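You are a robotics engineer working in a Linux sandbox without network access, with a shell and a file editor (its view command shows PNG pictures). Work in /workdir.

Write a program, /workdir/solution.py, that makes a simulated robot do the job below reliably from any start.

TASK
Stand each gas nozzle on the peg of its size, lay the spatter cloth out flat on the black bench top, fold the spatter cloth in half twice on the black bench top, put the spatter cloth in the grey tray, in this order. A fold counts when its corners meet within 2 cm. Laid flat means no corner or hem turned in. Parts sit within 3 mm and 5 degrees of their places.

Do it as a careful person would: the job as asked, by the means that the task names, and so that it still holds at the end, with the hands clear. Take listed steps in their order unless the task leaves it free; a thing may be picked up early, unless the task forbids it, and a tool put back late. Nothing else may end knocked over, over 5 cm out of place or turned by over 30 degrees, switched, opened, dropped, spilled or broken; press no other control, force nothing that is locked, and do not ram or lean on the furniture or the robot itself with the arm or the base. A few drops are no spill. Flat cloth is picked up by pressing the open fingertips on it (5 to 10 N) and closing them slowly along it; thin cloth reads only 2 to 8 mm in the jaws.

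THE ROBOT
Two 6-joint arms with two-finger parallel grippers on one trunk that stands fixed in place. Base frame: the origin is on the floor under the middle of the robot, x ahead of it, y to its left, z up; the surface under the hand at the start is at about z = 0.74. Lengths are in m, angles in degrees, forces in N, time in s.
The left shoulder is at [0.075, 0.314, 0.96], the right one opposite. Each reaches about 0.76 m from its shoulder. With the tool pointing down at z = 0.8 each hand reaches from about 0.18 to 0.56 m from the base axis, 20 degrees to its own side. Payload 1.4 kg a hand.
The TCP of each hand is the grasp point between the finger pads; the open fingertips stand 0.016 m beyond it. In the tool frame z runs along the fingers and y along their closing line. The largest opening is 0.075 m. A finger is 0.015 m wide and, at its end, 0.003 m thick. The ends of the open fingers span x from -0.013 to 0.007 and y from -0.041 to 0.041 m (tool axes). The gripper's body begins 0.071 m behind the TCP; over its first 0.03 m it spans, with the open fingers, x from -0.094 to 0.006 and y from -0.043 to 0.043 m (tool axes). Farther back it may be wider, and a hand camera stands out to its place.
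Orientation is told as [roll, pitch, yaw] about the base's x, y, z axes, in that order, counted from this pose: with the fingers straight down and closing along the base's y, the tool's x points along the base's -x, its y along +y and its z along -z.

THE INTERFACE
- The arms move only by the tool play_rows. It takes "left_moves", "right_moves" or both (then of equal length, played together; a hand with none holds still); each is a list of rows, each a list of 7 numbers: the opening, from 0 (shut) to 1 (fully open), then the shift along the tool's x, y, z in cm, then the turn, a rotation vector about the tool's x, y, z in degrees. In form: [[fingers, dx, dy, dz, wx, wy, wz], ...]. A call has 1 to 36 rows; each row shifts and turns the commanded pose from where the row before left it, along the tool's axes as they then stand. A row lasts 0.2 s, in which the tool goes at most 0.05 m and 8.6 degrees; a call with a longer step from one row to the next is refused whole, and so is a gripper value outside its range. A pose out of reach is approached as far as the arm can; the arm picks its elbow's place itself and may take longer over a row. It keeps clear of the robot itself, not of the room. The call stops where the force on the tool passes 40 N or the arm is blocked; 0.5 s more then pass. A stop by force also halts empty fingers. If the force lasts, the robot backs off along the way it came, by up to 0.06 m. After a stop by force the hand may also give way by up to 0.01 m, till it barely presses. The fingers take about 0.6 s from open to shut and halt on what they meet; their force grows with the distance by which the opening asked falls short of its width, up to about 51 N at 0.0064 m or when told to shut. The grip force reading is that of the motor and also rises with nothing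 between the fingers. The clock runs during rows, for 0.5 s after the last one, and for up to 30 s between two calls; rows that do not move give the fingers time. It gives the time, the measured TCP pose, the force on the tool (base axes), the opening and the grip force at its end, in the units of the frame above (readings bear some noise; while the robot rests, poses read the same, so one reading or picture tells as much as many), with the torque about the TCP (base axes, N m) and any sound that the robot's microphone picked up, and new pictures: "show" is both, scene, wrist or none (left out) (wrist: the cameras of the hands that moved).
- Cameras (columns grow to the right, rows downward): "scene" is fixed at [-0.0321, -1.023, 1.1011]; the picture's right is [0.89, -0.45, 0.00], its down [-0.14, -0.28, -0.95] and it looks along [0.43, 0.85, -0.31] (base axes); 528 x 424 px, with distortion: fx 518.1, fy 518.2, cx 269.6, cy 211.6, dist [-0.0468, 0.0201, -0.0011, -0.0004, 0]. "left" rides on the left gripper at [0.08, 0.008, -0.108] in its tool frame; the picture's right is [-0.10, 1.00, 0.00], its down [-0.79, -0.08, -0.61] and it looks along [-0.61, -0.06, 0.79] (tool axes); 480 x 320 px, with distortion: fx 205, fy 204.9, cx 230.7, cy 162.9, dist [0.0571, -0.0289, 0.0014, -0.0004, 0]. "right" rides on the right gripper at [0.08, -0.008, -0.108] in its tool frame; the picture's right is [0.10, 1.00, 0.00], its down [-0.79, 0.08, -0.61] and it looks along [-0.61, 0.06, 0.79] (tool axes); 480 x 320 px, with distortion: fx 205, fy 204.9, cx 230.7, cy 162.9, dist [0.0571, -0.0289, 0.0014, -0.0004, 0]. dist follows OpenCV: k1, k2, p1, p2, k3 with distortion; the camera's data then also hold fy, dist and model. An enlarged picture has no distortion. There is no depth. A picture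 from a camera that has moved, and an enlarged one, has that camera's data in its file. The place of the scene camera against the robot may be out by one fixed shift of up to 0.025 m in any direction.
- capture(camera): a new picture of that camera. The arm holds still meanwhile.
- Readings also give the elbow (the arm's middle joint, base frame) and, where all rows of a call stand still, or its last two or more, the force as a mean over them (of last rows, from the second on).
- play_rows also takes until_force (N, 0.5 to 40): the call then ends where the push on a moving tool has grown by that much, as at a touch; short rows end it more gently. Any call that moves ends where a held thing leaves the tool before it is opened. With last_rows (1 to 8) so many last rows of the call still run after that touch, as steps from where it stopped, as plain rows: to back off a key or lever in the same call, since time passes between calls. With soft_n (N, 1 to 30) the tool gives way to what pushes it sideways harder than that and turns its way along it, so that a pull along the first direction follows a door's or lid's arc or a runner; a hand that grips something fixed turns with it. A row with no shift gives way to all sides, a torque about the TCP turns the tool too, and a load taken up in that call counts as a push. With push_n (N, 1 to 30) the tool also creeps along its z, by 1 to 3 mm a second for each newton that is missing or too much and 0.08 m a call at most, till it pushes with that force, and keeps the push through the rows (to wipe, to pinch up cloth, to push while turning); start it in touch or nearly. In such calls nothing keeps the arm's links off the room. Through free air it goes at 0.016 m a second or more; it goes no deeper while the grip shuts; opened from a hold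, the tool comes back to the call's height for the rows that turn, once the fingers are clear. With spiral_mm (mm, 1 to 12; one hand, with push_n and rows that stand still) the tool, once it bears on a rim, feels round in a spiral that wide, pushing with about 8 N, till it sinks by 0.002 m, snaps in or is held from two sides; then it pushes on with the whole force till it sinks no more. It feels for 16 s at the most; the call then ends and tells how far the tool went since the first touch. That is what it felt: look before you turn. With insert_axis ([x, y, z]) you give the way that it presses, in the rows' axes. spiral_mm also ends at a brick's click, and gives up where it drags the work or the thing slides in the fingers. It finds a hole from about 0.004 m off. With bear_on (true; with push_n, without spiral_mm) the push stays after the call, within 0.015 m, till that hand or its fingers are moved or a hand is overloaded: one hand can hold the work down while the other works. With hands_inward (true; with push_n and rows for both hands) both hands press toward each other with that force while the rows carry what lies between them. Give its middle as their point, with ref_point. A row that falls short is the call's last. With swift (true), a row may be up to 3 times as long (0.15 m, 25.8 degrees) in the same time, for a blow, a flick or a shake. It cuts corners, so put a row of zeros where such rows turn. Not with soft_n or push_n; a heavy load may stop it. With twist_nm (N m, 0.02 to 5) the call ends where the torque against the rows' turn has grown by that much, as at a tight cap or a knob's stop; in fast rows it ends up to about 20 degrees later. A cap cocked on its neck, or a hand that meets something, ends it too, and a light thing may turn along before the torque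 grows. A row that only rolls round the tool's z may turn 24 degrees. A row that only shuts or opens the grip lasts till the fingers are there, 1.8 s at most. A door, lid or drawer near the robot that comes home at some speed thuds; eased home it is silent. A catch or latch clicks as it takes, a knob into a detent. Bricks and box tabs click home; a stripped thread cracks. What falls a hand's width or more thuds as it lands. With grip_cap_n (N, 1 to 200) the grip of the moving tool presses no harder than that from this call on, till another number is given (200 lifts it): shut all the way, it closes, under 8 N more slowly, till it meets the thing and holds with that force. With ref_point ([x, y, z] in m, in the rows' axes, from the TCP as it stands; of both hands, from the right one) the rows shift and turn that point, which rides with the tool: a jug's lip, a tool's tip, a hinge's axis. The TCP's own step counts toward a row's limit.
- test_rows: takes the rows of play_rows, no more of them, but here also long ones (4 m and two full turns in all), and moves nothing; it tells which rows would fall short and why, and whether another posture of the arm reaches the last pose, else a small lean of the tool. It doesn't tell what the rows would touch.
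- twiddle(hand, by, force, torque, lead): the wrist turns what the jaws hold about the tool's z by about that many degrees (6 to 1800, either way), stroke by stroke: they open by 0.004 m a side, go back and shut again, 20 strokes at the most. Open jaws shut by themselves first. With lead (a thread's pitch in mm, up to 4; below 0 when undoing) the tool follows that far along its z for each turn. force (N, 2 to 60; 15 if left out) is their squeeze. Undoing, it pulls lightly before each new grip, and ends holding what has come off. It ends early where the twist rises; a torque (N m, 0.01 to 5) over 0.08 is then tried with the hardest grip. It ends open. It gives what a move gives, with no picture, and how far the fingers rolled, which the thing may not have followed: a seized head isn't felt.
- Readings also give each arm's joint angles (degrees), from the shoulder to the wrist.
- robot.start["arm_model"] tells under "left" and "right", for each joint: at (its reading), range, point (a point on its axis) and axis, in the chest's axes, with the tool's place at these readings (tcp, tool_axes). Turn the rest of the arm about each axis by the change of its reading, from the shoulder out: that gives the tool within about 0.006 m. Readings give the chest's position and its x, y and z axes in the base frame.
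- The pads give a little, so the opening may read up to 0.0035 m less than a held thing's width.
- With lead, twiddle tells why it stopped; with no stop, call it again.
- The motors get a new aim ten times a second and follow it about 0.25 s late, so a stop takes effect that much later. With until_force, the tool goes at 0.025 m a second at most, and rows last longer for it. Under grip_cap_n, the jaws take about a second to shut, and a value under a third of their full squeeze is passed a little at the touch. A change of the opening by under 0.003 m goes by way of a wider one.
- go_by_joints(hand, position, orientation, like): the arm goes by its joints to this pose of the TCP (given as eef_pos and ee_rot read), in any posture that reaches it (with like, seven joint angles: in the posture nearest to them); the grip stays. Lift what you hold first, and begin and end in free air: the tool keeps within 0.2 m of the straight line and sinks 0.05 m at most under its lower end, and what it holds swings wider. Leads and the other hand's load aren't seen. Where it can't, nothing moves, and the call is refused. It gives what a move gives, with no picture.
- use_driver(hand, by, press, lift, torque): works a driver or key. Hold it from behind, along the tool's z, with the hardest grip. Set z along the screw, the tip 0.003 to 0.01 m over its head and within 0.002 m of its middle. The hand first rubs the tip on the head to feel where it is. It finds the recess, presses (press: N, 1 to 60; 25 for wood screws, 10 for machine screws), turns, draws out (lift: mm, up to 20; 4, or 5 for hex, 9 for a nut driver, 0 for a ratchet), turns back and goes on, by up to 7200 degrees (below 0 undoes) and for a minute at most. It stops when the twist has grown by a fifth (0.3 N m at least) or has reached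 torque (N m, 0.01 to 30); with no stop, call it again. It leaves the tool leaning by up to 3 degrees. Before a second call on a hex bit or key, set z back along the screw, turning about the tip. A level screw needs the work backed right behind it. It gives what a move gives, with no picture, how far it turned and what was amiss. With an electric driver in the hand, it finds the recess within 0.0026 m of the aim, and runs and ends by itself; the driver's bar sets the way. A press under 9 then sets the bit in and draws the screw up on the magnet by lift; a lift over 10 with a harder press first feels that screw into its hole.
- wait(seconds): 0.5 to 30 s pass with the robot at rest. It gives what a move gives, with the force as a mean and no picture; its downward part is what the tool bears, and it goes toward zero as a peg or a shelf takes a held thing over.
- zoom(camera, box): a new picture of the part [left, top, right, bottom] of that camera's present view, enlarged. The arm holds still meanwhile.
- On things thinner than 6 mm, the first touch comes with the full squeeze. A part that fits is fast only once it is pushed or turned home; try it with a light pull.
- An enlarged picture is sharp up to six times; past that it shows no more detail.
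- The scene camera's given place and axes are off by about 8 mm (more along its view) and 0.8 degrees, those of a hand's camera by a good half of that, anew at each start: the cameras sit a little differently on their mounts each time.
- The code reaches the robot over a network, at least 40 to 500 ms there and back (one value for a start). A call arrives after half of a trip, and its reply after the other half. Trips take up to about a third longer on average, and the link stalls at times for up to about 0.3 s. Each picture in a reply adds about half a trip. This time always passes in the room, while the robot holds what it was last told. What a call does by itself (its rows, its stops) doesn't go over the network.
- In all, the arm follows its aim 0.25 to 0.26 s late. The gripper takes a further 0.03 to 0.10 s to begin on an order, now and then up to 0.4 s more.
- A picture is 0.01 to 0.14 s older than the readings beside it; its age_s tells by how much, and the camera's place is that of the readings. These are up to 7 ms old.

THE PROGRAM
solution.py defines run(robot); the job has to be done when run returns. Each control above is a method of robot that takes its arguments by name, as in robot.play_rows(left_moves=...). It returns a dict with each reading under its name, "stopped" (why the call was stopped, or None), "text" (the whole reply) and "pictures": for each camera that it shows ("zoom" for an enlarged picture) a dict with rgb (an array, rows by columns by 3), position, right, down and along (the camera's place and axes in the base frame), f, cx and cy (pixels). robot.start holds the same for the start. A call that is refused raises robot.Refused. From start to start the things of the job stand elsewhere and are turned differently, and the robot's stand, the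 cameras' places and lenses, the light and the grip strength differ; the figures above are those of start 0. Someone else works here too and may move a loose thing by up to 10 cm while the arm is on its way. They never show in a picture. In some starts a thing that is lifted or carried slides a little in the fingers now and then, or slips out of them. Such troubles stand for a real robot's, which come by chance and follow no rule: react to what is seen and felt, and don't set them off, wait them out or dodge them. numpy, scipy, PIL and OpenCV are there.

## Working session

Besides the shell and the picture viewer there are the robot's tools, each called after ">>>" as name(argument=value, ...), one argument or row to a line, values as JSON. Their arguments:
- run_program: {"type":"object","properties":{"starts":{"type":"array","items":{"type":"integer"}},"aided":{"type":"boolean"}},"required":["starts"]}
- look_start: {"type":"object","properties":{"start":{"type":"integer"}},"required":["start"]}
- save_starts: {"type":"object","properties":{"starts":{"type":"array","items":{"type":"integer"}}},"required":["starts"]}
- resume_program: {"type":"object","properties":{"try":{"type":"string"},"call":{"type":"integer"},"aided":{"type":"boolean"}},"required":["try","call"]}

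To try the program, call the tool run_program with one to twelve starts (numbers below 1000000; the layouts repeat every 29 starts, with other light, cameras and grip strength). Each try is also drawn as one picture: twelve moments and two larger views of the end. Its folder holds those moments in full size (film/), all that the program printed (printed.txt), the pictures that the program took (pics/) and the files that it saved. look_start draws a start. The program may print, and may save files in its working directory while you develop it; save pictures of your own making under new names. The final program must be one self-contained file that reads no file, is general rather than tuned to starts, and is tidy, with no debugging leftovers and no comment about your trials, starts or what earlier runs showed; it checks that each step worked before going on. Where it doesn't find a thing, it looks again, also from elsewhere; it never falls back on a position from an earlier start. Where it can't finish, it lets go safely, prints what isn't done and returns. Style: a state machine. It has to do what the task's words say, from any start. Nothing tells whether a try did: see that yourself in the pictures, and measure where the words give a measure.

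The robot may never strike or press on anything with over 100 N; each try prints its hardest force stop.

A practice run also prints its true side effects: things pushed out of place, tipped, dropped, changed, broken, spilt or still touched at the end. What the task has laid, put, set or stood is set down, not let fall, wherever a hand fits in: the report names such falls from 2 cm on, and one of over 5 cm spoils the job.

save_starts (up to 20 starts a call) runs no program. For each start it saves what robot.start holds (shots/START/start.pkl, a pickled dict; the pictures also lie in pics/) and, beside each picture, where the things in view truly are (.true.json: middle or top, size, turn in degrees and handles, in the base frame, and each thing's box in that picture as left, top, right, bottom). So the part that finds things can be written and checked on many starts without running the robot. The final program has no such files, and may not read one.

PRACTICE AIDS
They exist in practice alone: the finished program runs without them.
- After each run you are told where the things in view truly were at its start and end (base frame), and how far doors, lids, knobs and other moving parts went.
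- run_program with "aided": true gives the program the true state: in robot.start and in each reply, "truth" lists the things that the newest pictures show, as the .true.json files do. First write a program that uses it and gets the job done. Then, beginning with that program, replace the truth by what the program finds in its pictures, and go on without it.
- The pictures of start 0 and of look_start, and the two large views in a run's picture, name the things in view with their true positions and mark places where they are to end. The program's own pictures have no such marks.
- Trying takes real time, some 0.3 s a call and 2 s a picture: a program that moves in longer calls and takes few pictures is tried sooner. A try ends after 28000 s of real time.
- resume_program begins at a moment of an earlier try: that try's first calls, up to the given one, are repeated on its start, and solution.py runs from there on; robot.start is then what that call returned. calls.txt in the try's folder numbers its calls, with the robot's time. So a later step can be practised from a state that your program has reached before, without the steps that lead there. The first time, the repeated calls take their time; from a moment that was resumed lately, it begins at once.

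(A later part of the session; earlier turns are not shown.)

View /workdir/view/a.png

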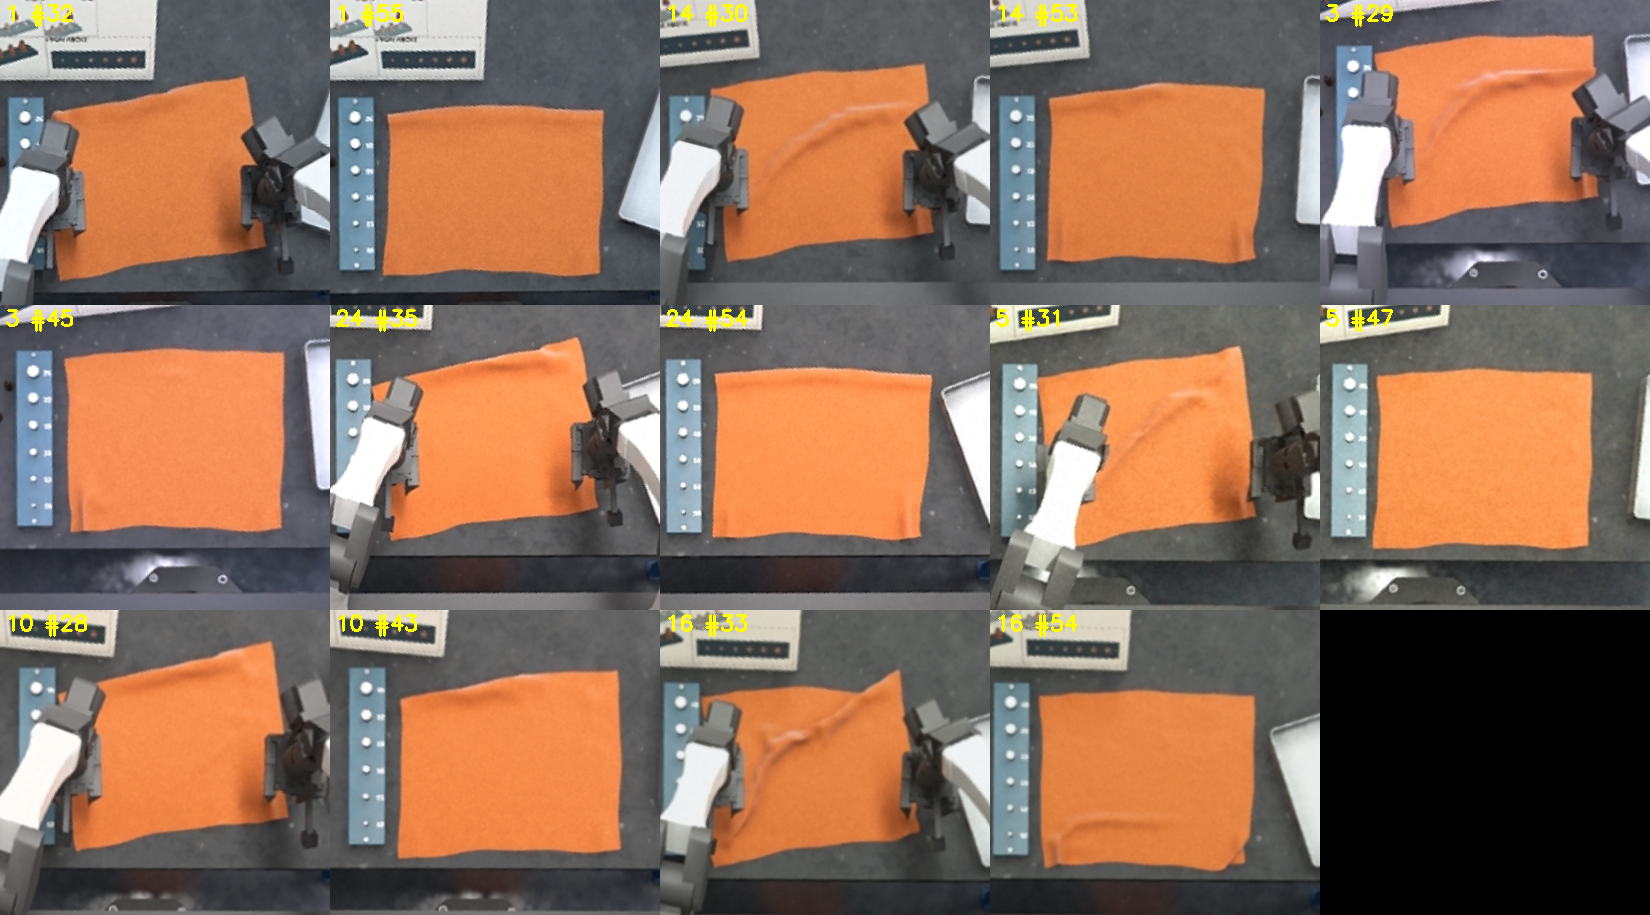

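```bash
cd /workdir; ls; wc -l src/* dev/*
```

```text
__pycache__
dev
pics
runs
shots
solution.py
src
start0
view
     90 src/10_head.py
    362 src/20_vision.py
    308 src/30_arm.py
    115 src/40_hands.py
     73 src/50_survey.py
     96 dev/base.py
     17 dev/cal1.py
     35 dev/cal2.py
      2 dev/cal21.pkl
   1026 dev/cal3.pkl
     32 dev/cal3.py
     14 dev/cal4.py
     14 dev/cal5.py
     27 dev/cal6.py
     13 dev/cal7.py
     43 dev/cal8.py
     44 dev/cal9.py
      0 dev/cals
     13 dev/crop.py
     12 dev/e1.py
     12 dev/e2.py
     27 dev/e3.py
     84 dev/fit0.py
     52 dev/hook.py
      3 dev/last.sh
      7 dev/lib.py
      7 dev/m.py
     16 dev/mont.py
     17 dev/pk.py
      9 dev/plot.py
     14 dev/st1.py
     20 dev/st2.py
     16 dev/summ.py
     61 dev/vis.py
      6 dev/x.sh
     25 dev/x1.py
     47 dev/x10.py
     40 dev/x11.py
     45 dev/x12.py
     15 dev/x2.py
      8 dev/x3.py
     18 dev/x4.py
     42 dev/x5.py
     18 dev/x6.py
     49 dev/x7.py
     35 dev/x8.py
     19 dev/x9.py
    107 dev/xlib.py
   3155 total
```

```bash
cd /workdir; cat src/10_head.py src/20_vision.py
```

```text
"""Stand the gas nozzles on their pegs, lay the spatter cloth flat, fold it twice
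and put it in the grey tray.

Everything is found with the hand cameras. The bolted peg strip serves as the
target that tells how far each hand really lies from its readings. The job is a
state machine (class Job); each state checks its result and names the next one.
"""
import copy

import cv2
import numpy as np
from scipy.ndimage import map_coordinates
from scipy.spatial.transform import Rotation

BENCH = 0.74
UP = np.array([0.0, 0.0, 1.0])
FULL_OPENING = 0.075
TIP = 0.016  # how far the fingertips stand beyond the TCP

PLATE = np.array([0.351, 0.0727, 0.011])  # length, width, thickness of the peg strip
PEG_HEIGHT = 0.015
SIZES = (10, 13, 16, 19, 22, 25)
PEG_X = {size: (i - 2.5) * 0.053 - 0.0028 for i, size in enumerate(SIZES)}

CLOTH = (0.44, 0.35)
TRAY = np.array([0.29, 0.27, 0.035])


class Trouble(Exception):
    """A step did not work; the state machine decides what to try next."""


# ---------------------------------------------------------------- geometry

def turn(vector):
    return cv2.Rodrigues(np.asarray(vector, float))[0]


def turn_vector(matrix):
    return Rotation.from_matrix(matrix).as_rotvec()


def from_angles(roll, pitch, yaw):
    matrix = Rotation.from_euler('xyz', [roll, pitch, yaw], degrees=True).as_matrix()
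    return matrix @ np.diag([-1.0, 1.0, -1.0])


def pointing(yaw, tilt=0.0):
    """Tool axes with a level closing line and the fingers tilted forward."""
    return from_angles(0.0, -tilt, yaw)


def length(vector):
    return float(np.linalg.norm(vector))


def unit(vector):
    return np.asarray(vector, float) / (length(vector) + 1e-12)


def at(point, z):
    return np.array([point[0], point[1], z], float)


def heading(vector):
    return float(np.degrees(np.arctan2(vector[1], vector[0])))


def direction(degrees):
    return np.array([np.cos(np.radians(degrees)), np.sin(np.radians(degrees))])


def across(vector):
    return np.array([-vector[1], vector[0]])


def wrapped(degrees, period=360.0):
    return (degrees + period / 2) % period - period / 2


def ring(radius, z, x=0.0, count=32):
    angles = np.linspace(0, 2 * np.pi, count, endpoint=False)
    return np.c_[x + radius * np.cos(angles), radius * np.sin(angles), np.full(count, z)]


def lever(offset):
    """Maps a small shift and turn about a point to one about a point at this offset."""
    matrix = np.eye(6)
    matrix[:3, 3:] = np.cross(np.eye(3), offset).T
    return matrix


# ---------------------------------------------------------------- pictures

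class View:
    """An undistorted picture with the place (p) and axes (R) of its camera."""

    def __init__(self, picture):
        self.f = float(picture['f'])
        self.centre = np.array([picture['cx'], picture['cy']], float)
        self.p = np.array(picture['position'], float)
        axes = np.array([picture['right'], picture['down'], picture['along']]).T
        self.R = Rotation.from_matrix(axes).as_matrix()
        self.rgb = np.ascontiguousarray(picture['rgb'])
        self.size = np.array(self.rgb.shape[1::-1])
        if 'dist' in picture:
            ideal = np.array([[self.f, 0, self.centre[0]], [0, self.f, self.centre[1]], [0, 0, 1]])
            real = ideal.copy()
            real[1, 1] = picture.get('fy', self.f)
            maps = cv2.initUndistortRectifyMap(real, np.array(picture['dist'], float), None, ideal,
                                               tuple(self.size), cv2.CV_32FC1)
            self.rgb = cv2.remap(self.rgb, *maps, cv2.INTER_CUBIC, borderMode=cv2.BORDER_REPLICATE)
        red, green, blue = cv2.split(cv2.GaussianBlur(self.rgb.astype(np.float32), (0, 0), 0.8))
        warmth = (red - blue) / (red + blue + 20)
        self.light = np.log(red + green + blue + 30)
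        grey = (np.abs(warmth) < 0.2) & (self.light < 6.1)
        self.warmth = warmth - (np.median(warmth[grey]) if grey.sum() > 2000 else 0.0)
        self.redness = (red - green) / (red + green + 20)
        self.hidden = np.zeros(self.light.shape, np.uint8)

    def moved(self, change):
        view = copy.copy(self)
        view.p, view.R = self.p + change[:3], turn(change[3:]) @ self.R
        return view

    def local(self, points):
        return (np.atleast_2d(points) - self.p) @ self.R

    def flatten(self, local):
        return self.f * local[:, :2] / np.maximum(local[:, 2:], 1e-3) + self.centre

    def pixels(self, points):
        return self.flatten(self.local(points))

    def on_plane(self, pixels, z):
        pixels = np.atleast_2d(pixels)
        rays = np.c_[(pixels - self.centre) / self.f, np.ones(len(pixels))] @ self.R.T
        return self.p + rays * (z - self.p[2]) / np.minimum(rays[:, 2:], -1e-3)

    def shows(self, points, margin=2):
        pixels = self.pixels(points)
        inside = ((pixels >= margin) & (pixels < self.size - 1 - margin)).all(1)
        cells = pixels[inside].round().astype(int)
        inside[inside] = self.hidden[cells[:, 1], cells[:, 0]] == 0
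        return inside

    def from_above(self, image, grid, z):
        """The image on a level plane, and where on that plane it is really seen."""
        points = grid.points(z)
        pixels = self.pixels(points).astype(np.float32).reshape(*grid.shape, 2)
        return (cv2.remap(image, pixels, None, cv2.INTER_LINEAR),
                self.shows(points).reshape(grid.shape))


class Grid:
    """A map of the bench: rows run along x, columns along y."""

    def __init__(self, low, high, step):
        self.low, self.step = np.array(low[:2], float), step
        self.shape = tuple(np.ceil((np.array(high[:2]) - self.low) / step).astype(int))

    def points(self, z):
        cells = np.indices(self.shape).reshape(2, -1).T
        return np.c_[self.place(cells), np.full(len(cells), z)]

    def place(self, cells):
        return self.low + np.asarray(cells) * self.step

    def cell(self, places):
        return (np.asarray(places)[..., :2] - self.low) / self.step


def outline(view, vertices, R, t, gap):
    """Points along the outline of a convex body, with their outward normals in the picture."""
    local = vertices @ R.T + t
    ahead = local[:, 2] > 0.03
    if ahead.sum() < 3:
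        return np.zeros((0, 3)), np.zeros((0, 2))
    vertices, local = vertices[ahead], local[ahead]
    pixels = view.flatten(local)
    first = cv2.convexHull(pixels.astype(np.float32), returnPoints=False).ravel()
    second = np.roll(first, -1)
    sides = pixels[second] - pixels[first]
    lengths = np.linalg.norm(sides, axis=1) + 1e-9
    ends = np.r_[0, np.cumsum(lengths)]
    along = np.arange(0, ends[-1], gap)
    side = np.searchsorted(ends, along, 'right') - 1
    share = (along - ends[side]) / lengths[side]
    near, far = local[first[side], 2], local[second[side], 2]
    share = (share * near / (share * near + (1 - share) * far))[:, None]
    points = vertices[first[side]] * (1 - share) + vertices[second[side]] * share
    return points, sides[side][:, ::-1] * [1, -1] / lengths[side, None]


def seek_edges(image, pixels, normals, reach, least):
    """The steepest fall of the image along each normal, and whether it is a real edge."""
    steps = np.arange(-reach - 1, reach + 1.01, 0.5)
    line = pixels[:, None] + steps[None, :, None] * normals[:, None]
    values = map_coordinates(image, [line[..., 1], line[..., 0]], order=1, mode='nearest')
    fall = -2 * np.gradient(values, axis=1)
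    best = np.argmax(fall[:, 2:-2] * (1 - 0.3 * (steps[2:-2] / reach) ** 2), axis=1) + 2
    before, peak, after = (fall[np.arange(len(best)), best + k] for k in (-1, 0, 1))
    fine = np.clip((before - after) / (2 * (before - 2 * peak + after) - 1e-9), -1, 1)
    return pixels + (steps[best] + fine / 2)[:, None] * normals, peak > least


def robust_steps(misfit, x, sigma, scale):
    """Gauss-Newton steps with a prior at zero; also gives the information in the data."""
    for _ in range(2):
        errors = misfit(x)
        slopes = np.array([(misfit(x + 1e-5 * e) - errors) / 1e-5 for e in np.eye(len(x))])
        weighted = slopes / (scale ** 2 + errors ** 2) / 8
        information = weighted @ slopes.T
        x = x - np.linalg.solve(information + np.diag(sigma ** -2.0),
                                weighted @ errors + x / sigma ** 2)
    return x, information


class Fit:
    """Pulls a model onto the edges of a picture.

    parts: (vertices, image, least edge, gap in pixels, top of the usable outline) each;
    placing(x) gives the model's turn and shift in the camera's axes.
    """

    def __init__(self, view, parts, placing, sigma, reaches, x=None):
        sigma = np.array(sigma, float)
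        self.x = np.zeros(len(sigma)) if x is None else x
        self.information = np.zeros((len(sigma),) * 2)
        self.hits, self.share, self.part_hits, self.spread = 0, 0.0, np.zeros(len(parts)), np.inf
        for reach in reaches:
            R, t = placing(self.x)
            found = [self.edges(view, part, R, t, reach) for part in parts]
            points, normals, edges, real = (np.concatenate(column) for column in zip(*found))
            if real.sum() < 6:
                return

            def misfit(x, use=real):
                R, t = placing(x)
                return ((view.flatten(points[use] @ R.T + t) - edges[use]) * normals[use]).sum(1)

            self.x, self.information = robust_steps(misfit, self.x, sigma, max(0.5, reach / 5))
        errors = np.abs(misfit(self.x, slice(None)))
        close = real & (errors < 0.7 + view.f / 1200)
        self.hits, self.share = int(close.sum()), float(close.mean())
        self.spread = float(np.where(real, np.minimum(errors, reach), reach).mean())
        borders = np.cumsum([len(part[0]) for part in found])[:-1]
        self.part_hits = np.array([part.sum() for part in np.split(close, borders)])

    @staticmethod
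    def edges(view, part, R, t, reach):
        vertices, image, least, gap, top = part
        points, normals = outline(view, vertices, R, t, gap)
        local = points @ R.T + t
        keep = view.shows(local @ view.R.T + view.p) & (points[:, 2] <= top)
        if not keep.any():
            return np.zeros((0, 3)), np.zeros((0, 2)), np.zeros((0, 2)), np.zeros(0, bool)
        edges, real = seek_edges(image, view.flatten(local[keep]), normals[keep], reach, least)
        return points[keep], normals[keep], edges, real


# ---------------------------------------------------------------- the fingers in the picture

def finger_outline(opening):
    """Points on the outline of both fingertips and the way it runs there (tool axes)."""
    corners = np.array([[0.0065, 0.0063, -0.008], [0.0065, 0.0023, 0.014], [0.0065, 0, 0.014],
                        [-0.005, 0, 0.014], [-0.0248, 0, -0.011]]) + [0, opening / 2, 0]
    points, ways = [], []
    for side in (-1, 1):
        chain = corners * [1, side, 1]
        for start, end, count in zip(chain, chain[1:], (10, 3, 5, 8)):
            points += [start + (k + 0.5) / count * (end - start) for k in range(count)]
            ways += [(end - start) * side] * count
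    return np.array(points), np.array(ways)


def finger_shift(view, light, R, t, opening):
    """How far the fingers lie from where the camera's nominal mount would put them."""
    points, ways = finger_outline(opening)

    def pixels(points):
        return view.flatten(points @ R.T + t)

    runs = pixels(points + 0.01 * ways) - pixels(points)
    normals = runs[:, ::-1] * [-1, 1] / np.linalg.norm(runs, axis=1)[:, None]
    down, right = np.gradient(light)
    trials = np.mgrid[-14:15, -14:15, -14:15:2].reshape(3, -1).T / 1000
    cells = pixels((points + trials[:, None]).reshape(-1, 3)).round().astype(int)
    columns, rows = cells.reshape(len(trials), -1, 2).transpose(2, 0, 1)
    rise = right[rows, columns] * normals[:, 0] + down[rows, columns] * normals[:, 1]
    shift = trials[np.clip(rise, -0.05, 0.12).sum(1).argmax()]
    for _ in range(3):
        edges, real = seek_edges(-light, pixels(points + shift), normals, 2, 0.02)

        def misfit(x):
            return ((pixels(points + x) - edges) * normals).sum(1)[real]

        shift, _ = robust_steps(misfit, shift, np.full(3, 0.005), 0.2)
    return shift, (np.abs(misfit(shift)) < 0.6).sum() / len(points)


def gripper_bodies(opening):
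    """Convex pieces that cover the fingers and the gripper's body (tool axes)."""
    lower = np.array([[0.007, 0, 0.016], [0.007, 0.003, 0.016], [-0.007, 0, 0.016],
                      [0.007, 0.008, -0.012], [-0.028, 0, -0.012], [-0.028, 0.004, -0.012]])
    upper = np.array([[0.008, 0, -0.06], [0.008, 0.029, -0.06], [-0.075, 0, -0.06],
                      [-0.075, 0.012, -0.06], [0.006, 0.022, -0.08], [-0.09, 0, -0.075]])
    pieces = [lower, np.vstack([lower[3:], [[0.007, 0, -0.012]], upper])]
    body = np.array([[x, y, z] for x in (-0.094, 0.008) for y in (-0.05, 0.05)
                     for z in (-0.068, -0.1)])
    return [(piece + [0, opening / 2, 0]) * [1, side, 1]
            for piece in pieces for side in (-1, 1)] + [body]


# ---------------------------------------------------------------- the peg strip

PLATE_BODY = np.array([[x, y, z] for x in np.linspace(-PLATE[0] / 2, PLATE[0] / 2, 36)
                       for y in (-PLATE[1] / 2, PLATE[1] / 2) for z in (0, PLATE[2])])
PEG_HEADS = [np.vstack([ring(size / 2000 - 0.00035, PLATE[2] + PEG_HEIGHT - 0.0019, x),
                        ring(size / 2000 - 0.00125, PLATE[2] + PEG_HEIGHT, x)])
             for size, x in PEG_X.items()]


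class Strip:
    """Where the peg strip lies; its own x runs from the smallest peg to the largest."""

    def __init__(self, x, y, yaw):
        self.pose = np.array([x, y, yaw])
        self.p, self.R = np.array([x, y, BENCH]), turn(UP * yaw)

    def point(self, x, y=0.0, z=0.0):
        return self.p + self.R @ [x, y, z]

    def seat(self, size):
        return self.point(PEG_X[size], 0.0, PLATE[2])

    def covers(self, point, margin=0.0):
        return bool((np.abs((point - self.p) @ self.R)[:2] < PLATE[:2] / 2 + margin).all())

    def fit(self, view, sigma, reaches, x=None):
        """Fits the correction of the camera's pose that puts the strip on its picture."""
        view = copy.copy(view)
        brown = cv2.dilate((view.warmth > 0.22).astype(np.uint8), np.ones((7, 7)))
        view.hidden = view.hidden | brown
        parts = [(PLATE_BODY, -view.warmth, 0.012, 8, 1.0)]
        parts += [(head, view.warmth, 0.012, 3, 1.0) for head in PEG_HEADS]

        def placing(x):
            back = (turn(x[3:]) @ view.R).T
            return back @ self.R, back @ (self.p - view.p - x[:3])

        return Fit(view, parts, placing, np.repeat(sigma, 3), reaches, x)

    def search(self, view, sigma):
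        """Like fit, for a camera whose pose may be degrees out."""
        starts = [np.r_[0, 0, 0, x, y, 0] * sigma[1] for x in (-1, 0, 1) for y in (-1, 0, 1)]
        fits = [self.fit(view, sigma, (14, 9, 6, 4, 2), x) for x in starts]
        return max(fits, key=lambda fit: fit.hits)


def spot_strip(view):
    """A rough place of the strip: the best match of a blue bar in the view from above."""
    grid = Grid(view.p[:2] - 0.55, view.p[:2] + 0.55, 0.005)
    warmth, seen = view.from_above(view.warmth, grid, BENCH + PLATE[2])
    redness, _ = view.from_above(view.redness, grid, BENCH + PLATE[2])
    light, _ = view.from_above(view.light, grid, BENCH + PLATE[2])
    blue = (seen & (warmth < -0.06) & (redness < -0.04) & (light > 5.0)).astype(np.float32)
    plain = (seen & (np.abs(warmth) < 0.06)).astype(np.float32)
    offsets = np.stack(np.mgrid[-42:43, -42:43], -1) * grid.step
    best = (0.0, None)
    for yaw in range(-90, 90, 6):
        x, y = np.abs(offsets @ direction(yaw)), np.abs(offsets @ across(direction(yaw)))
        bar = (x < PLATE[0] / 2) & (y < PLATE[1] / 2)
        rim = (x < PLATE[0] / 2 + 0.02) & (y < PLATE[1] / 2 + 0.02) & ~bar
        kernel = (bar / bar.sum() - rim / rim.sum()).astype(np.float32)
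        match = cv2.filter2D(blue - 0.3 * plain, -1, kernel, borderType=cv2.BORDER_CONSTANT)
        if match.max() > best[0]:
            place = grid.place(np.unravel_index(match.argmax(), grid.shape))
            best = (match.max(), Strip(*place, np.radians(yaw)))
    return best[1] if best[0] > 0.3 else None


# ---------------------------------------------------------------- nozzles

def nozzle_radius(size):
    return size / 2000 + 0.0033


def nozzle_height(size):
    return 0.024 + 0.0009 * size


def nozzle_rings(size):
    """Foot, shoulder, neck and mouth of a nozzle, and the bore in its mouth."""
    radius, height = nozzle_radius(size), nozzle_height(size)
    neck = 0.48 * radius + 0.0015
    body = np.vstack([ring(radius - 0.0004, 0.0), ring(radius, 0.39 * height),
                      ring(neck, height - 0.003), ring(neck - 0.0009, height)])
    return body, ring(0.342 * radius, height)


class Nozzle:
    """A nozzle as fitted to a picture: the middle of its foot (p) and its axis."""

    def __init__(self, view, size, p, axis, sigma, reaches):
        body, bore = nozzle_rings(size)
        parts = [(body, view.warmth, 0.02, 2.5, nozzle_height(size) - 0.0035)]
        if unit(view.p - p) @ axis > 0.25:
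            parts.append((bore, -view.light, 0.06, 2.5, 1.0))
        axes = Rotation.align_vectors([axis], [UP])[0].as_matrix()
        middle = UP * nozzle_height(size) / 2
        centre = p + axes @ middle

        def placing(x):
            R = turn(x[3:]) @ axes
            return view.R.T @ R, view.R.T @ (centre + x[:3] - R @ middle - view.p)

        fit = Fit(view, parts, placing, sigma, reaches)
        self.size, self.axis = size, turn(fit.x[3:]) @ axis
        self.centre = centre + fit.x[:3]
        self.p = self.centre - self.axis * middle[2]
        self.share, self.hits, self.spread = fit.share, fit.hits, fit.spread
        self.detail = view.f / length(self.centre - view.p)

    @property
    def upright(self):
        return self.axis[2] > 0.9


def brown_spots(view):
    """Places on the bench where something of a nozzle's colour and bulk is seen."""
    brown = (view.warmth > 0.15) & (view.redness > 0.08) & (view.hidden == 0)
    brown = cv2.morphologyEx(brown.astype(np.uint8), cv2.MORPH_OPEN, np.ones((3, 3)))
    count, labels, boxes, middles = cv2.connectedComponentsWithStats(brown)
    spots = []
    for k in range(1, count):
        place = view.on_plane(middles[k], BENCH + 0.015)[0]
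        distance = length(place - view.p)
        area = boxes[k, 4] * (view.local(place)[0, 2] / view.f) ** 2
        dark = np.median(view.light[labels == k]) < 5.8
        if distance < 0.55 and 0.00006 < area < 0.0035 and dark:
            spots.append(place)
    return spots


def standing_nozzle(view, place, z=BENCH, sizes=SIZES):
    """The best fit of an upright nozzle near this place."""
    reach = np.clip(0.007 * view.f / length(place - view.p), 4, 30)
    sigma = [0.01, 0.01, 0.001, 0.005, 0.005, 0.005]
    reaches = (reach, reach * 0.6, max(2.5, reach * 0.3), 2.5)
    fits = [Nozzle(view, size, at(place, z), UP, sigma, reaches) for size in sizes]
    return min(fits, key=lambda nozzle: nozzle.spread if nozzle.hits > 8 else np.inf)
```

```bash
cd /workdir; cat src/30_arm.py src/40_hands.py
```

```text
# ---------------------------------------------------------------- arms

class Chain:
    """The kinematics of one arm."""

    def __init__(self, model, chest):
        self.moving = [k for k, axis in enumerate(model['axis']) if length(axis) > 0.5]
        self.rest = np.radians(model['at'])[self.moving]
        self.low, self.high = np.radians(model['range'])[self.moving].T
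        self.points = np.array(model['point'])[self.moving] + chest
        self.axes = np.array([unit(model['axis'][k]) for k in self.moving])
        self.tcp = np.array(model['tcp']) + chest
        self.tool = Rotation.from_matrix(np.array(model['tool_axes']).T).as_matrix()
        self.shoulder = self.points[0]

    def forward(self, joints):
        R, t, axes, points = np.eye(3), np.zeros(3), [], []
        for axis, point, angle in zip(self.axes, self.points, joints - self.rest):
            axes.append(R @ axis)
            points.append(R @ point + t)
            step = turn(axis * angle)
            R, t = R @ step, t + R @ (point - step @ point)
        p = R @ self.tcp + t
        return p, R @ self.tool, np.vstack([np.cross(axes, p - np.array(points)).T, np.array(axes).T])

    def solve(self, p, R):
        """Joint angles for this pose and whether they reach it."""
        azimuth = heading(p - self.shoulder)
        swing = np.radians([azimuth, azimuth - heading(np.cross(R[:, 1], UP))])
        joints = np.radians([0.0, 30.0, 90.0, 50.0, 90.0, 0.0])
        joints[0] = swing[0] * self.axes[0, 2]
        joints[5] = swing[1] * self.axes[0, 2]
        previous = np.inf
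        for count in range(25):
            now, axes, jacobian = self.forward(joints)
            error = np.r_[p - now, 0.2 * cv2.Rodrigues(R @ axes.T)[0].ravel()]
            if length(error) < 5e-4 or (count > 5 and length(error) > 0.97 * previous):
                break
            previous = length(error)
            jacobian[3:] *= 0.2
            step = np.linalg.solve(jacobian.T @ jacobian + 2e-5 * np.eye(6), jacobian.T @ error)
            joints = np.clip(joints + step * min(1.0, 0.5 / np.abs(step).max()), self.low, self.high)
        return joints, length(error) < 5e-4

    def reaches(self, p, R):
        """Whether the pose lies in reach with some room to every limit."""
        joints, solved = self.solve(p, R)
        room = np.minimum(joints - self.low, self.high - joints).min()
        return solved and room > np.radians(4) and joints[2] > np.radians(32)


def row_count(shift, swing, step):
    return int(max(1, np.ceil(length(shift) / step), np.ceil(np.degrees(length(swing)) / 7.5)))


class Arm:
    """One arm with its camera. Poses are the true ones, as far as they are known."""

    SIGMA = np.r_[[0.02] * 6, [0.004] * 3, [0.025] * 3, [0.001] * 3, [0.012] * 3]
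    STIFFNESS = np.array([80.0, 80.0, 80.0, 10.0, 10.0, 10.0])  # of the joints, N m per radian

    def __init__(self, link, name):
        start = link.robot.start
        self.link, self.name = link, name
        self.side = 1 if name == 'left' else -1
        self.chain = Chain(link.model[name], np.array(start['chest position']))
        self.grip = min(1.0, self.width / FULL_OPENING)
        self.offsets = np.zeros(len(self.SIGMA))  # of the joints, in base axes, in tool axes
        self.shift = np.zeros(3)  # of the fingers against the camera
        self.roll = 0.0  # at which both fingertips last bore alike
        p, R = self.reading()
        self.lens = View(link.picture(name))
        self.mount_p, self.mount_R = R.T @ (self.lens.p - p), R.T @ self.lens.R

    def value(self, key):
        return self.link.reading[f'{self.name}_{key}']

    @property
    def width(self):
        return self.value('gripper_width')

    def reading(self):
        return np.array(self.value('eef_pos')), from_angles(*self.value('ee_rot'))

    def joints(self):
        return np.radians(self.value('joint angles'))[self.chain.moving]

    def error_basis(self, joints):
        _, R, jacobian = self.chain.forward(joints)
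        return np.hstack([jacobian, np.eye(6), np.kron(np.eye(2), R)])

    def pose(self):
        p, R = self.reading()
        error = self.error_basis(self.joints()) @ self.offsets
        return p + error[:3], turn(error[3:]) @ R

    def as_read(self, p, R):
        error = self.error_basis(self.chain.solve(p, R)[0]) @ self.offsets
        return p - error[:3], turn(-error[3:]) @ R

    def yielding(self, force):
        """The change of the command that makes the tool press down where it stands."""
        jacobian = self.chain.forward(self.joints())[2]
        return -force * (jacobian / self.STIFFNESS) @ jacobian[2]

    def tip_moment(self):
        """The torque that tells which fingertip bears more."""
        R = self.pose()[1]
        moment = np.array(self.value('moment')) - np.cross(R[:, 2] * TIP, self.value('ft_force'))
        return float(moment @ rolling_axis(R))

    def rows(self, path, step=0.04, counts=None):
        """Rows through the poses (p, R, grip) of a path; counts fixes the rows of each leg."""
        rows, (p, R) = [], self.reading()
        for leg, (goal_p, goal_R, grip) in enumerate(path):
            goal_p, goal_R = self.as_read(np.asarray(goal_p, float), goal_R)
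            swing = turn_vector(R.T @ goal_R)
            number = counts[leg] if counts else row_count(goal_p - p, swing, step)
            for k in range(number):
                shift = (R @ turn(swing * k / number)).T @ (goal_p - p) * 100 / number
                rows.append([grip, *shift, *np.degrees(swing / number)])
            p, R = goal_p, goal_R
        return rows

    def play(self, rows, **options):
        return self.link.play({self: rows}, **options)

    def move(self, p, R=None, grip=None, step=0.04, within=0.012, tries=3):
        """Goes straight to a pose, and on until it is there; tells whether it got there."""
        R = self.pose()[1] if R is None else R
        grip = self.grip if grip is None else grip
        for _ in range(tries):
            self.play(self.rows([(p, R, grip)], step))
            now_p, now_R = self.pose()
            if length(now_p - p) < within and length(turn_vector(now_R.T @ R)) < 0.02 + 3 * within:
                return True
        return False

    def travel(self, p, R, grip=None, height=0.87):
        """Goes to a pose in free air, by way of a safe height."""
        grip = self.grip if grip is None else grip
        now_p, now_R = self.pose()
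        path = []
        if now_p[2] < height - 0.015:
            path.append((at(now_p, height), now_R, self.grip))
        start_yaw, end_yaw = (heading(np.cross(axes[:, 1], UP)) for axes in (now_R, R))
        if abs(start_yaw - end_yaw) > 120:
            middle = at((now_p + p) / 2, max(height, (now_p[2] + p[2]) / 2))
            path.append((middle, pointing((start_yaw + end_yaw) / 2, 10), grip))
        if p[2] < height - 0.015:
            path.append((at(p, height), R, grip))
        self.play(self.rows(path + [(p, R, grip)], 0.045))
        return length(self.pose()[0] - p) < 0.012 or self.move(p, R, grip, tries=2)

    def set_grip(self, opening, **options):
        return self.play([[opening / FULL_OPENING, 0, 0, 0, 0, 0, 0]], **options)

    def park(self):
        place = self.chain.shoulder + [0.17, 0.15 * self.side, 0]
        self.travel(at(place, 0.96), pointing(25 * self.side), 1.0, height=0.9)

    def leaning(self, p, R, lean):
        """The axes R leant away from the shoulder, which lengthens the reach."""
        outward = unit(at(p - self.chain.shoulder, 0))
        return turn(np.cross(outward, UP) * np.radians(lean)) @ R

    def viewpoint(self, target, distance, yaw, lowest=0.86):
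        """A pose in reach from which the camera sees the target above the fingers."""
        sight = self.mount_p + self.mount_R @ unit([0.0, -0.42, 1.0]) * distance
        options = [(lean, off) for lean in (0, 8, 16, 24, 32, 40, 48, -10)
                   for off in (0, 15, -15, 30, -30, 50, -50)]
        for lean, off in sorted(options, key=lambda o: abs(o[0]) + 0.6 * abs(o[1])):
            R = self.leaning(target, pointing(yaw + off), lean)
            p = target - R @ sight
            p = at(p, max(p[2], lowest))
            if self.chain.reaches(p, R):
                return p, R
        return None

    def look_at(self, target, distance, yaw):
        pose = self.viewpoint(target, distance, yaw)
        if pose is None:
            return None
        self.travel(*pose, grip=1.0)
        return self.look()

    def tilted(self, p, yaw, least=0):
        """The least tilted axes with a level closing line that reach the place, or None."""
        for tilt in range(least, 61, 5):
            if self.chain.reaches(np.asarray(p, float), pointing(yaw, tilt)):
                return pointing(yaw, tilt)
        return None

    def look_from(self, p, yaw):
        p = np.array(p, float)
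        for lean in range(0, 50, 8):
            R = self.leaning(p, pointing(yaw), lean)
            if self.chain.reaches(p, R):
                break
        self.travel(p, R, grip=1.0)
        return self.look()

    def look(self, around=None, margin=0.0):
        """A picture, enlarged to the given points if there are any."""
        box = None
        if around is not None:
            lens = copy.copy(self.lens)
            p, R = self.pose()
            lens.p, lens.R = p + R @ (self.mount_p - self.shift), R @ self.mount_R
            pixels = np.clip(lens.pixels(around), 0, lens.size)
            pad = 2 * margin * lens.f / max(0.08, lens.local(around)[:, 2].mean())
            size = lens.size * np.clip(((np.ptp(pixels, axis=0) + pad) / lens.size).max(), 0.2, 0.9)
            corner = np.clip((pixels.min(0) + pixels.max(0) - size) / 2, 0, lens.size - size)
            box = [int(value) for value in (*corner, *(corner + size))]
        view = View(self.link.picture(self.name, box))
        view.read_R = view.R @ self.mount_R.T
        view.read_p = view.p - view.read_R @ self.mount_p
        view.arm, view.basis, view.opening = self, self.error_basis(self.joints()), self.width
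        return self.placed(view)

    def placed(self, view):
        """The view with its camera where it is now believed to have been."""
        error = view.basis @ self.offsets
        view.tool_p, view.tool_R = view.read_p + error[:3], turn(error[3:]) @ view.read_R
        view.p = view.tool_p + view.tool_R @ (self.mount_p - self.shift)
        view.R = view.tool_R @ self.mount_R
        view.hidden = np.zeros_like(view.hidden)
        for body in gripper_bodies(view.opening):
            pixels = view.pixels(body @ view.tool_R.T + view.tool_p).round().astype(np.int32)
            cv2.fillConvexPoly(view.hidden, cv2.convexHull(pixels), 1)
        return view

    def find_fingers(self, views):
        """Measures how the camera sits on its mount from views with the fingers open."""
        light = np.mean([view.light for view in views], axis=0)
        shift, share = finger_shift(views[0], light, self.mount_R.T, -self.mount_R.T @ self.mount_p,
                                    views[0].opening)
        if share > 0.6:
            self.shift = shift
        return share > 0.6


class Link:
    """The calls to the robot and its latest readings."""

    def __init__(self, robot):
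        self.robot, self.reading = robot, robot.start
        self.model = robot.start['arm_model']

    def picture(self, camera, box=None):
        if box is None:
            return self.robot.capture(camera=camera)['pictures'][camera]
        return self.robot.zoom(camera=camera, box=box)['pictures']['zoom']

    def play(self, moves, **options):
        """Plays the rows of one or both arms; tells why they were stopped, if they were."""
        for first in range(0, len(next(iter(moves.values()))), 36):
            part = {arm: [[float(value) for value in row] for row in rows[first:first + 36]]
                    for arm, rows in moves.items()}
            self.reading = self.robot.play_rows(
                **{f'{arm.name}_moves': rows for arm, rows in part.items()}, **options)
            for arm, rows in part.items():
                arm.grip = rows[-1][0]
            if self.reading['stopped']:
                return self.reading['stopped']
        return None

    def wait(self, seconds):
        self.reading = self.robot.wait(seconds=seconds)


class Calibration:
    """Estimates the strip's place and both arms' offsets from all views of the strip."""

    LOOSENESS = np.diag(np.r_[[0.0012] * 3, [0.004] * 3] ** 2)

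    def __init__(self, arms, strip):
        self.arms, self.first, self.strip = arms, strip, strip
        self.equations = []

    def add(self, view, fit):
        self.add_all([(view, fit)])

    def add_all(self, sightings):
        """Takes in fits of the strip to views that their arms have just placed."""
        self.equations += [self.equation(view, fit) for view, fit in sightings]
        sigma = np.r_[Arm.SIGMA, Arm.SIGMA, 0.05, 0.05, 0.2]
        matrix = np.diag(sigma ** -2) + sum(a.T @ w @ a for a, w, _ in self.equations)
        state = np.linalg.solve(matrix, sum(a.T @ w @ b for a, w, b in self.equations))
        for arm, offsets in zip(self.arms, state[:-3].reshape(2, -1)):
            arm.offsets = offsets
        self.strip = Strip(*(self.first.pose + state[-3:]))

    def equation(self, view, fit):
        arm, count = view.arm, len(Arm.SIGMA)
        to_tool = lever(view.tool_p - view.p)
        from_tool = np.linalg.inv(to_tool)
        information = from_tool.T @ fit.information @ from_tool
        information = np.linalg.solve(np.eye(6) + information @ self.LOOSENESS, information)
        sliding = lever(view.tool_p - self.strip.p)[:, [0, 1, 5]]
        row = np.zeros((6, 2 * count + 3))
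        row[:, count * self.arms.index(arm):][:, :count] = view.basis
        row[:, -3:] = -sliding
        seen = (to_tool @ fit.x + view.basis @ arm.offsets
                - sliding @ (self.strip.pose - self.first.pose))
        return row, information, seen


# ---------------------------------------------------------------- handling cloth

STILL = [0.0] * 6


def tips_at(place, height, R):
    """The TCP pose that puts the fingertips this high over a place on the bench."""
    return at(place, BENCH + height) - R[:, 2] * TIP, R


def rolling_axis(R):
    """The level axis about which a turn raises one fingertip against the other."""
    return unit(np.cross(R[:, 1], UP))


class Hands:
    """One or two arms that move in step."""

    def __init__(self, *arms):
        self.arms, self.link = arms, arms[0].link

    def follow(self, legs, grip, step=0.03, **options):
        """Goes through legs of one pose for each arm."""
        counts, last = [], [arm.pose() for arm in self.arms]
        for leg in legs:
            counts.append(max(row_count(p - p0, turn_vector(R0.T @ R), step)
                              for (p0, R0), (p, R) in zip(last, leg)))
            last = leg
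        return self.link.play({arm: arm.rows([(*leg[k], grip) for leg in legs], counts=counts)
                               for k, arm in enumerate(self.arms)}, **options)

    def nudge(self, changes, grip, count):
        """Rows that shift and turn each arm's command by a small change (base axes)."""
        moves = {}
        for arm, change in zip(self.arms, changes):
            R = arm.reading()[1]
            moves[arm] = [[grip, *(R.T @ change[:3] * 100 / count),
                           *np.degrees(R.T @ change[3:] / count)]] * count
        return moves

    def play(self, *parts):
        return self.link.play({arm: sum((part[arm] for part in parts), []) for arm in self.arms})

    def grips(self, values):
        return {arm: [[value, *STILL] for value in values] for arm in self.arms}

    def holding(self):
        return [arm.width > 0.0009 for arm in self.arms]

    def press(self, goals, opening, force, top):
        """Sets the open fingertips down at (place, axes) so that both bear alike."""
        grip = opening / FULL_OPENING
        goals = [(place, turn(rolling_axis(R) * arm.roll) @ R)
                 for arm, (place, R) in zip(self.arms, goals)]
        for height, step in ((0.04, 0.03), (0.012, 0.015), (0.012, 0.015)):
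            self.follow([[tips_at(place, top + height, R) for place, R in goals]], grip, step)
        gaps = [np.r_[tips_at(place, top, R)[0] - arm.pose()[0], turn_vector(R @ arm.pose()[1].T)]
                for arm, (place, R) in zip(self.arms, goals)]
        presses = [arm.yielding(force) for arm in self.arms]
        self.play(self.nudge(gaps, grip, 4), self.nudge(presses, grip, 6), self.grips([grip] * 2))
        rolls = [0.0] * len(self.arms)
        for _ in range(7):
            changes = []
            for k, arm in enumerate(self.arms):
                lack, lean = force - arm.value('ft_force')[2], arm.tip_moment()
                uneven = abs(lean) > 0.25 * force * opening and lack < force / 2
                if uneven and rolls[k] is not None:
                    turned = rolls[k] * lean < 0
                    roll = -rolls[k] / 2 if turned else rolls[k] or np.sign(lean) * 0.011
                    rolls[k] = roll if abs(roll) > 0.004 else None
                else:
                    roll = 0.0
                changes.append(arm.yielding(np.clip(lack, -6, 6) * (abs(lack) > 2))
                               + np.r_[0, 0, 0, rolling_axis(arm.pose()[1]) * roll])
            self.trace.append([(round(np.degrees(a.pose()[1][2, 1]), 1), round(a.tip_moment(), 2), a.value('ft_force')[2]) for a in self.arms])
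            if not np.any(changes):
                break
            self.play(self.nudge(changes, grip, 2), self.grips([grip]))
        for arm in self.arms:
            arm.roll = float(np.clip(arm.pose()[1][2, 1], -0.035, 0.035))
        return presses

    def pinch(self, goals, opening=0.045, force=8.0, top=0.002):
        """Presses the open fingertips on the cloth and shuts them slowly along it."""
        self.trace = []
        presses = self.press(goals, opening, force, top)
        self.before = [(arm.pose(), arm.value('ft_force')) for arm in self.arms]
        count = int(opening / 0.0045)
        grips = np.linspace(opening / FULL_OPENING, 0, count + 1)[1:]
        self.stop = self.play(self.grips([*grips, 0.0, 0.0]))
        self.play(self.nudge([-press for press in presses], 0.0, 3))
        return all(self.holding())

    def let_go(self, opening=0.05, away=(0, 0, 0.1)):
        grip = opening / FULL_OPENING
        self.play(self.grips([grip * share for share in (0.25, 0.5, 0.75, 1, 1)]))
        self.follow([[(arm.pose()[0] + away, arm.pose()[1]) for arm in self.arms]], grip, 0.02)

    def spread(self, ways, opening=0.045, force=4.0):
        """Undoes a pinch: sets the tips down and draws the outer one outward along the bench."""
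        gaps = []
        for arm in self.arms:
            p, R = arm.pose()
            gaps.append(np.r_[0, 0, BENCH + 0.002 - (p + R[:, 2] * TIP)[2], 0, 0, 0] + arm.yielding(force))
        count = int(opening / 0.005)
        parting = self.nudge([np.r_[way * opening / 2, 0, 0, 0, 0] for way in ways], 0.0, count)
        for arm, rows in parting.items():
            parting[arm] = [[opening / FULL_OPENING * (k + 1) / count, *row[1:]]
                            for k, row in enumerate(rows)]
        self.play(self.nudge(gaps, 0.0, 5), parting, self.grips([opening / FULL_OPENING] * 2))
        self.before = [(arm.pose(), arm.value('ft_force')) for arm in self.arms]
        self.follow([[(arm.pose()[0] + UP * 0.1, arm.pose()[1]) for arm in self.arms]],
                    opening / FULL_OPENING, 0.02)
```

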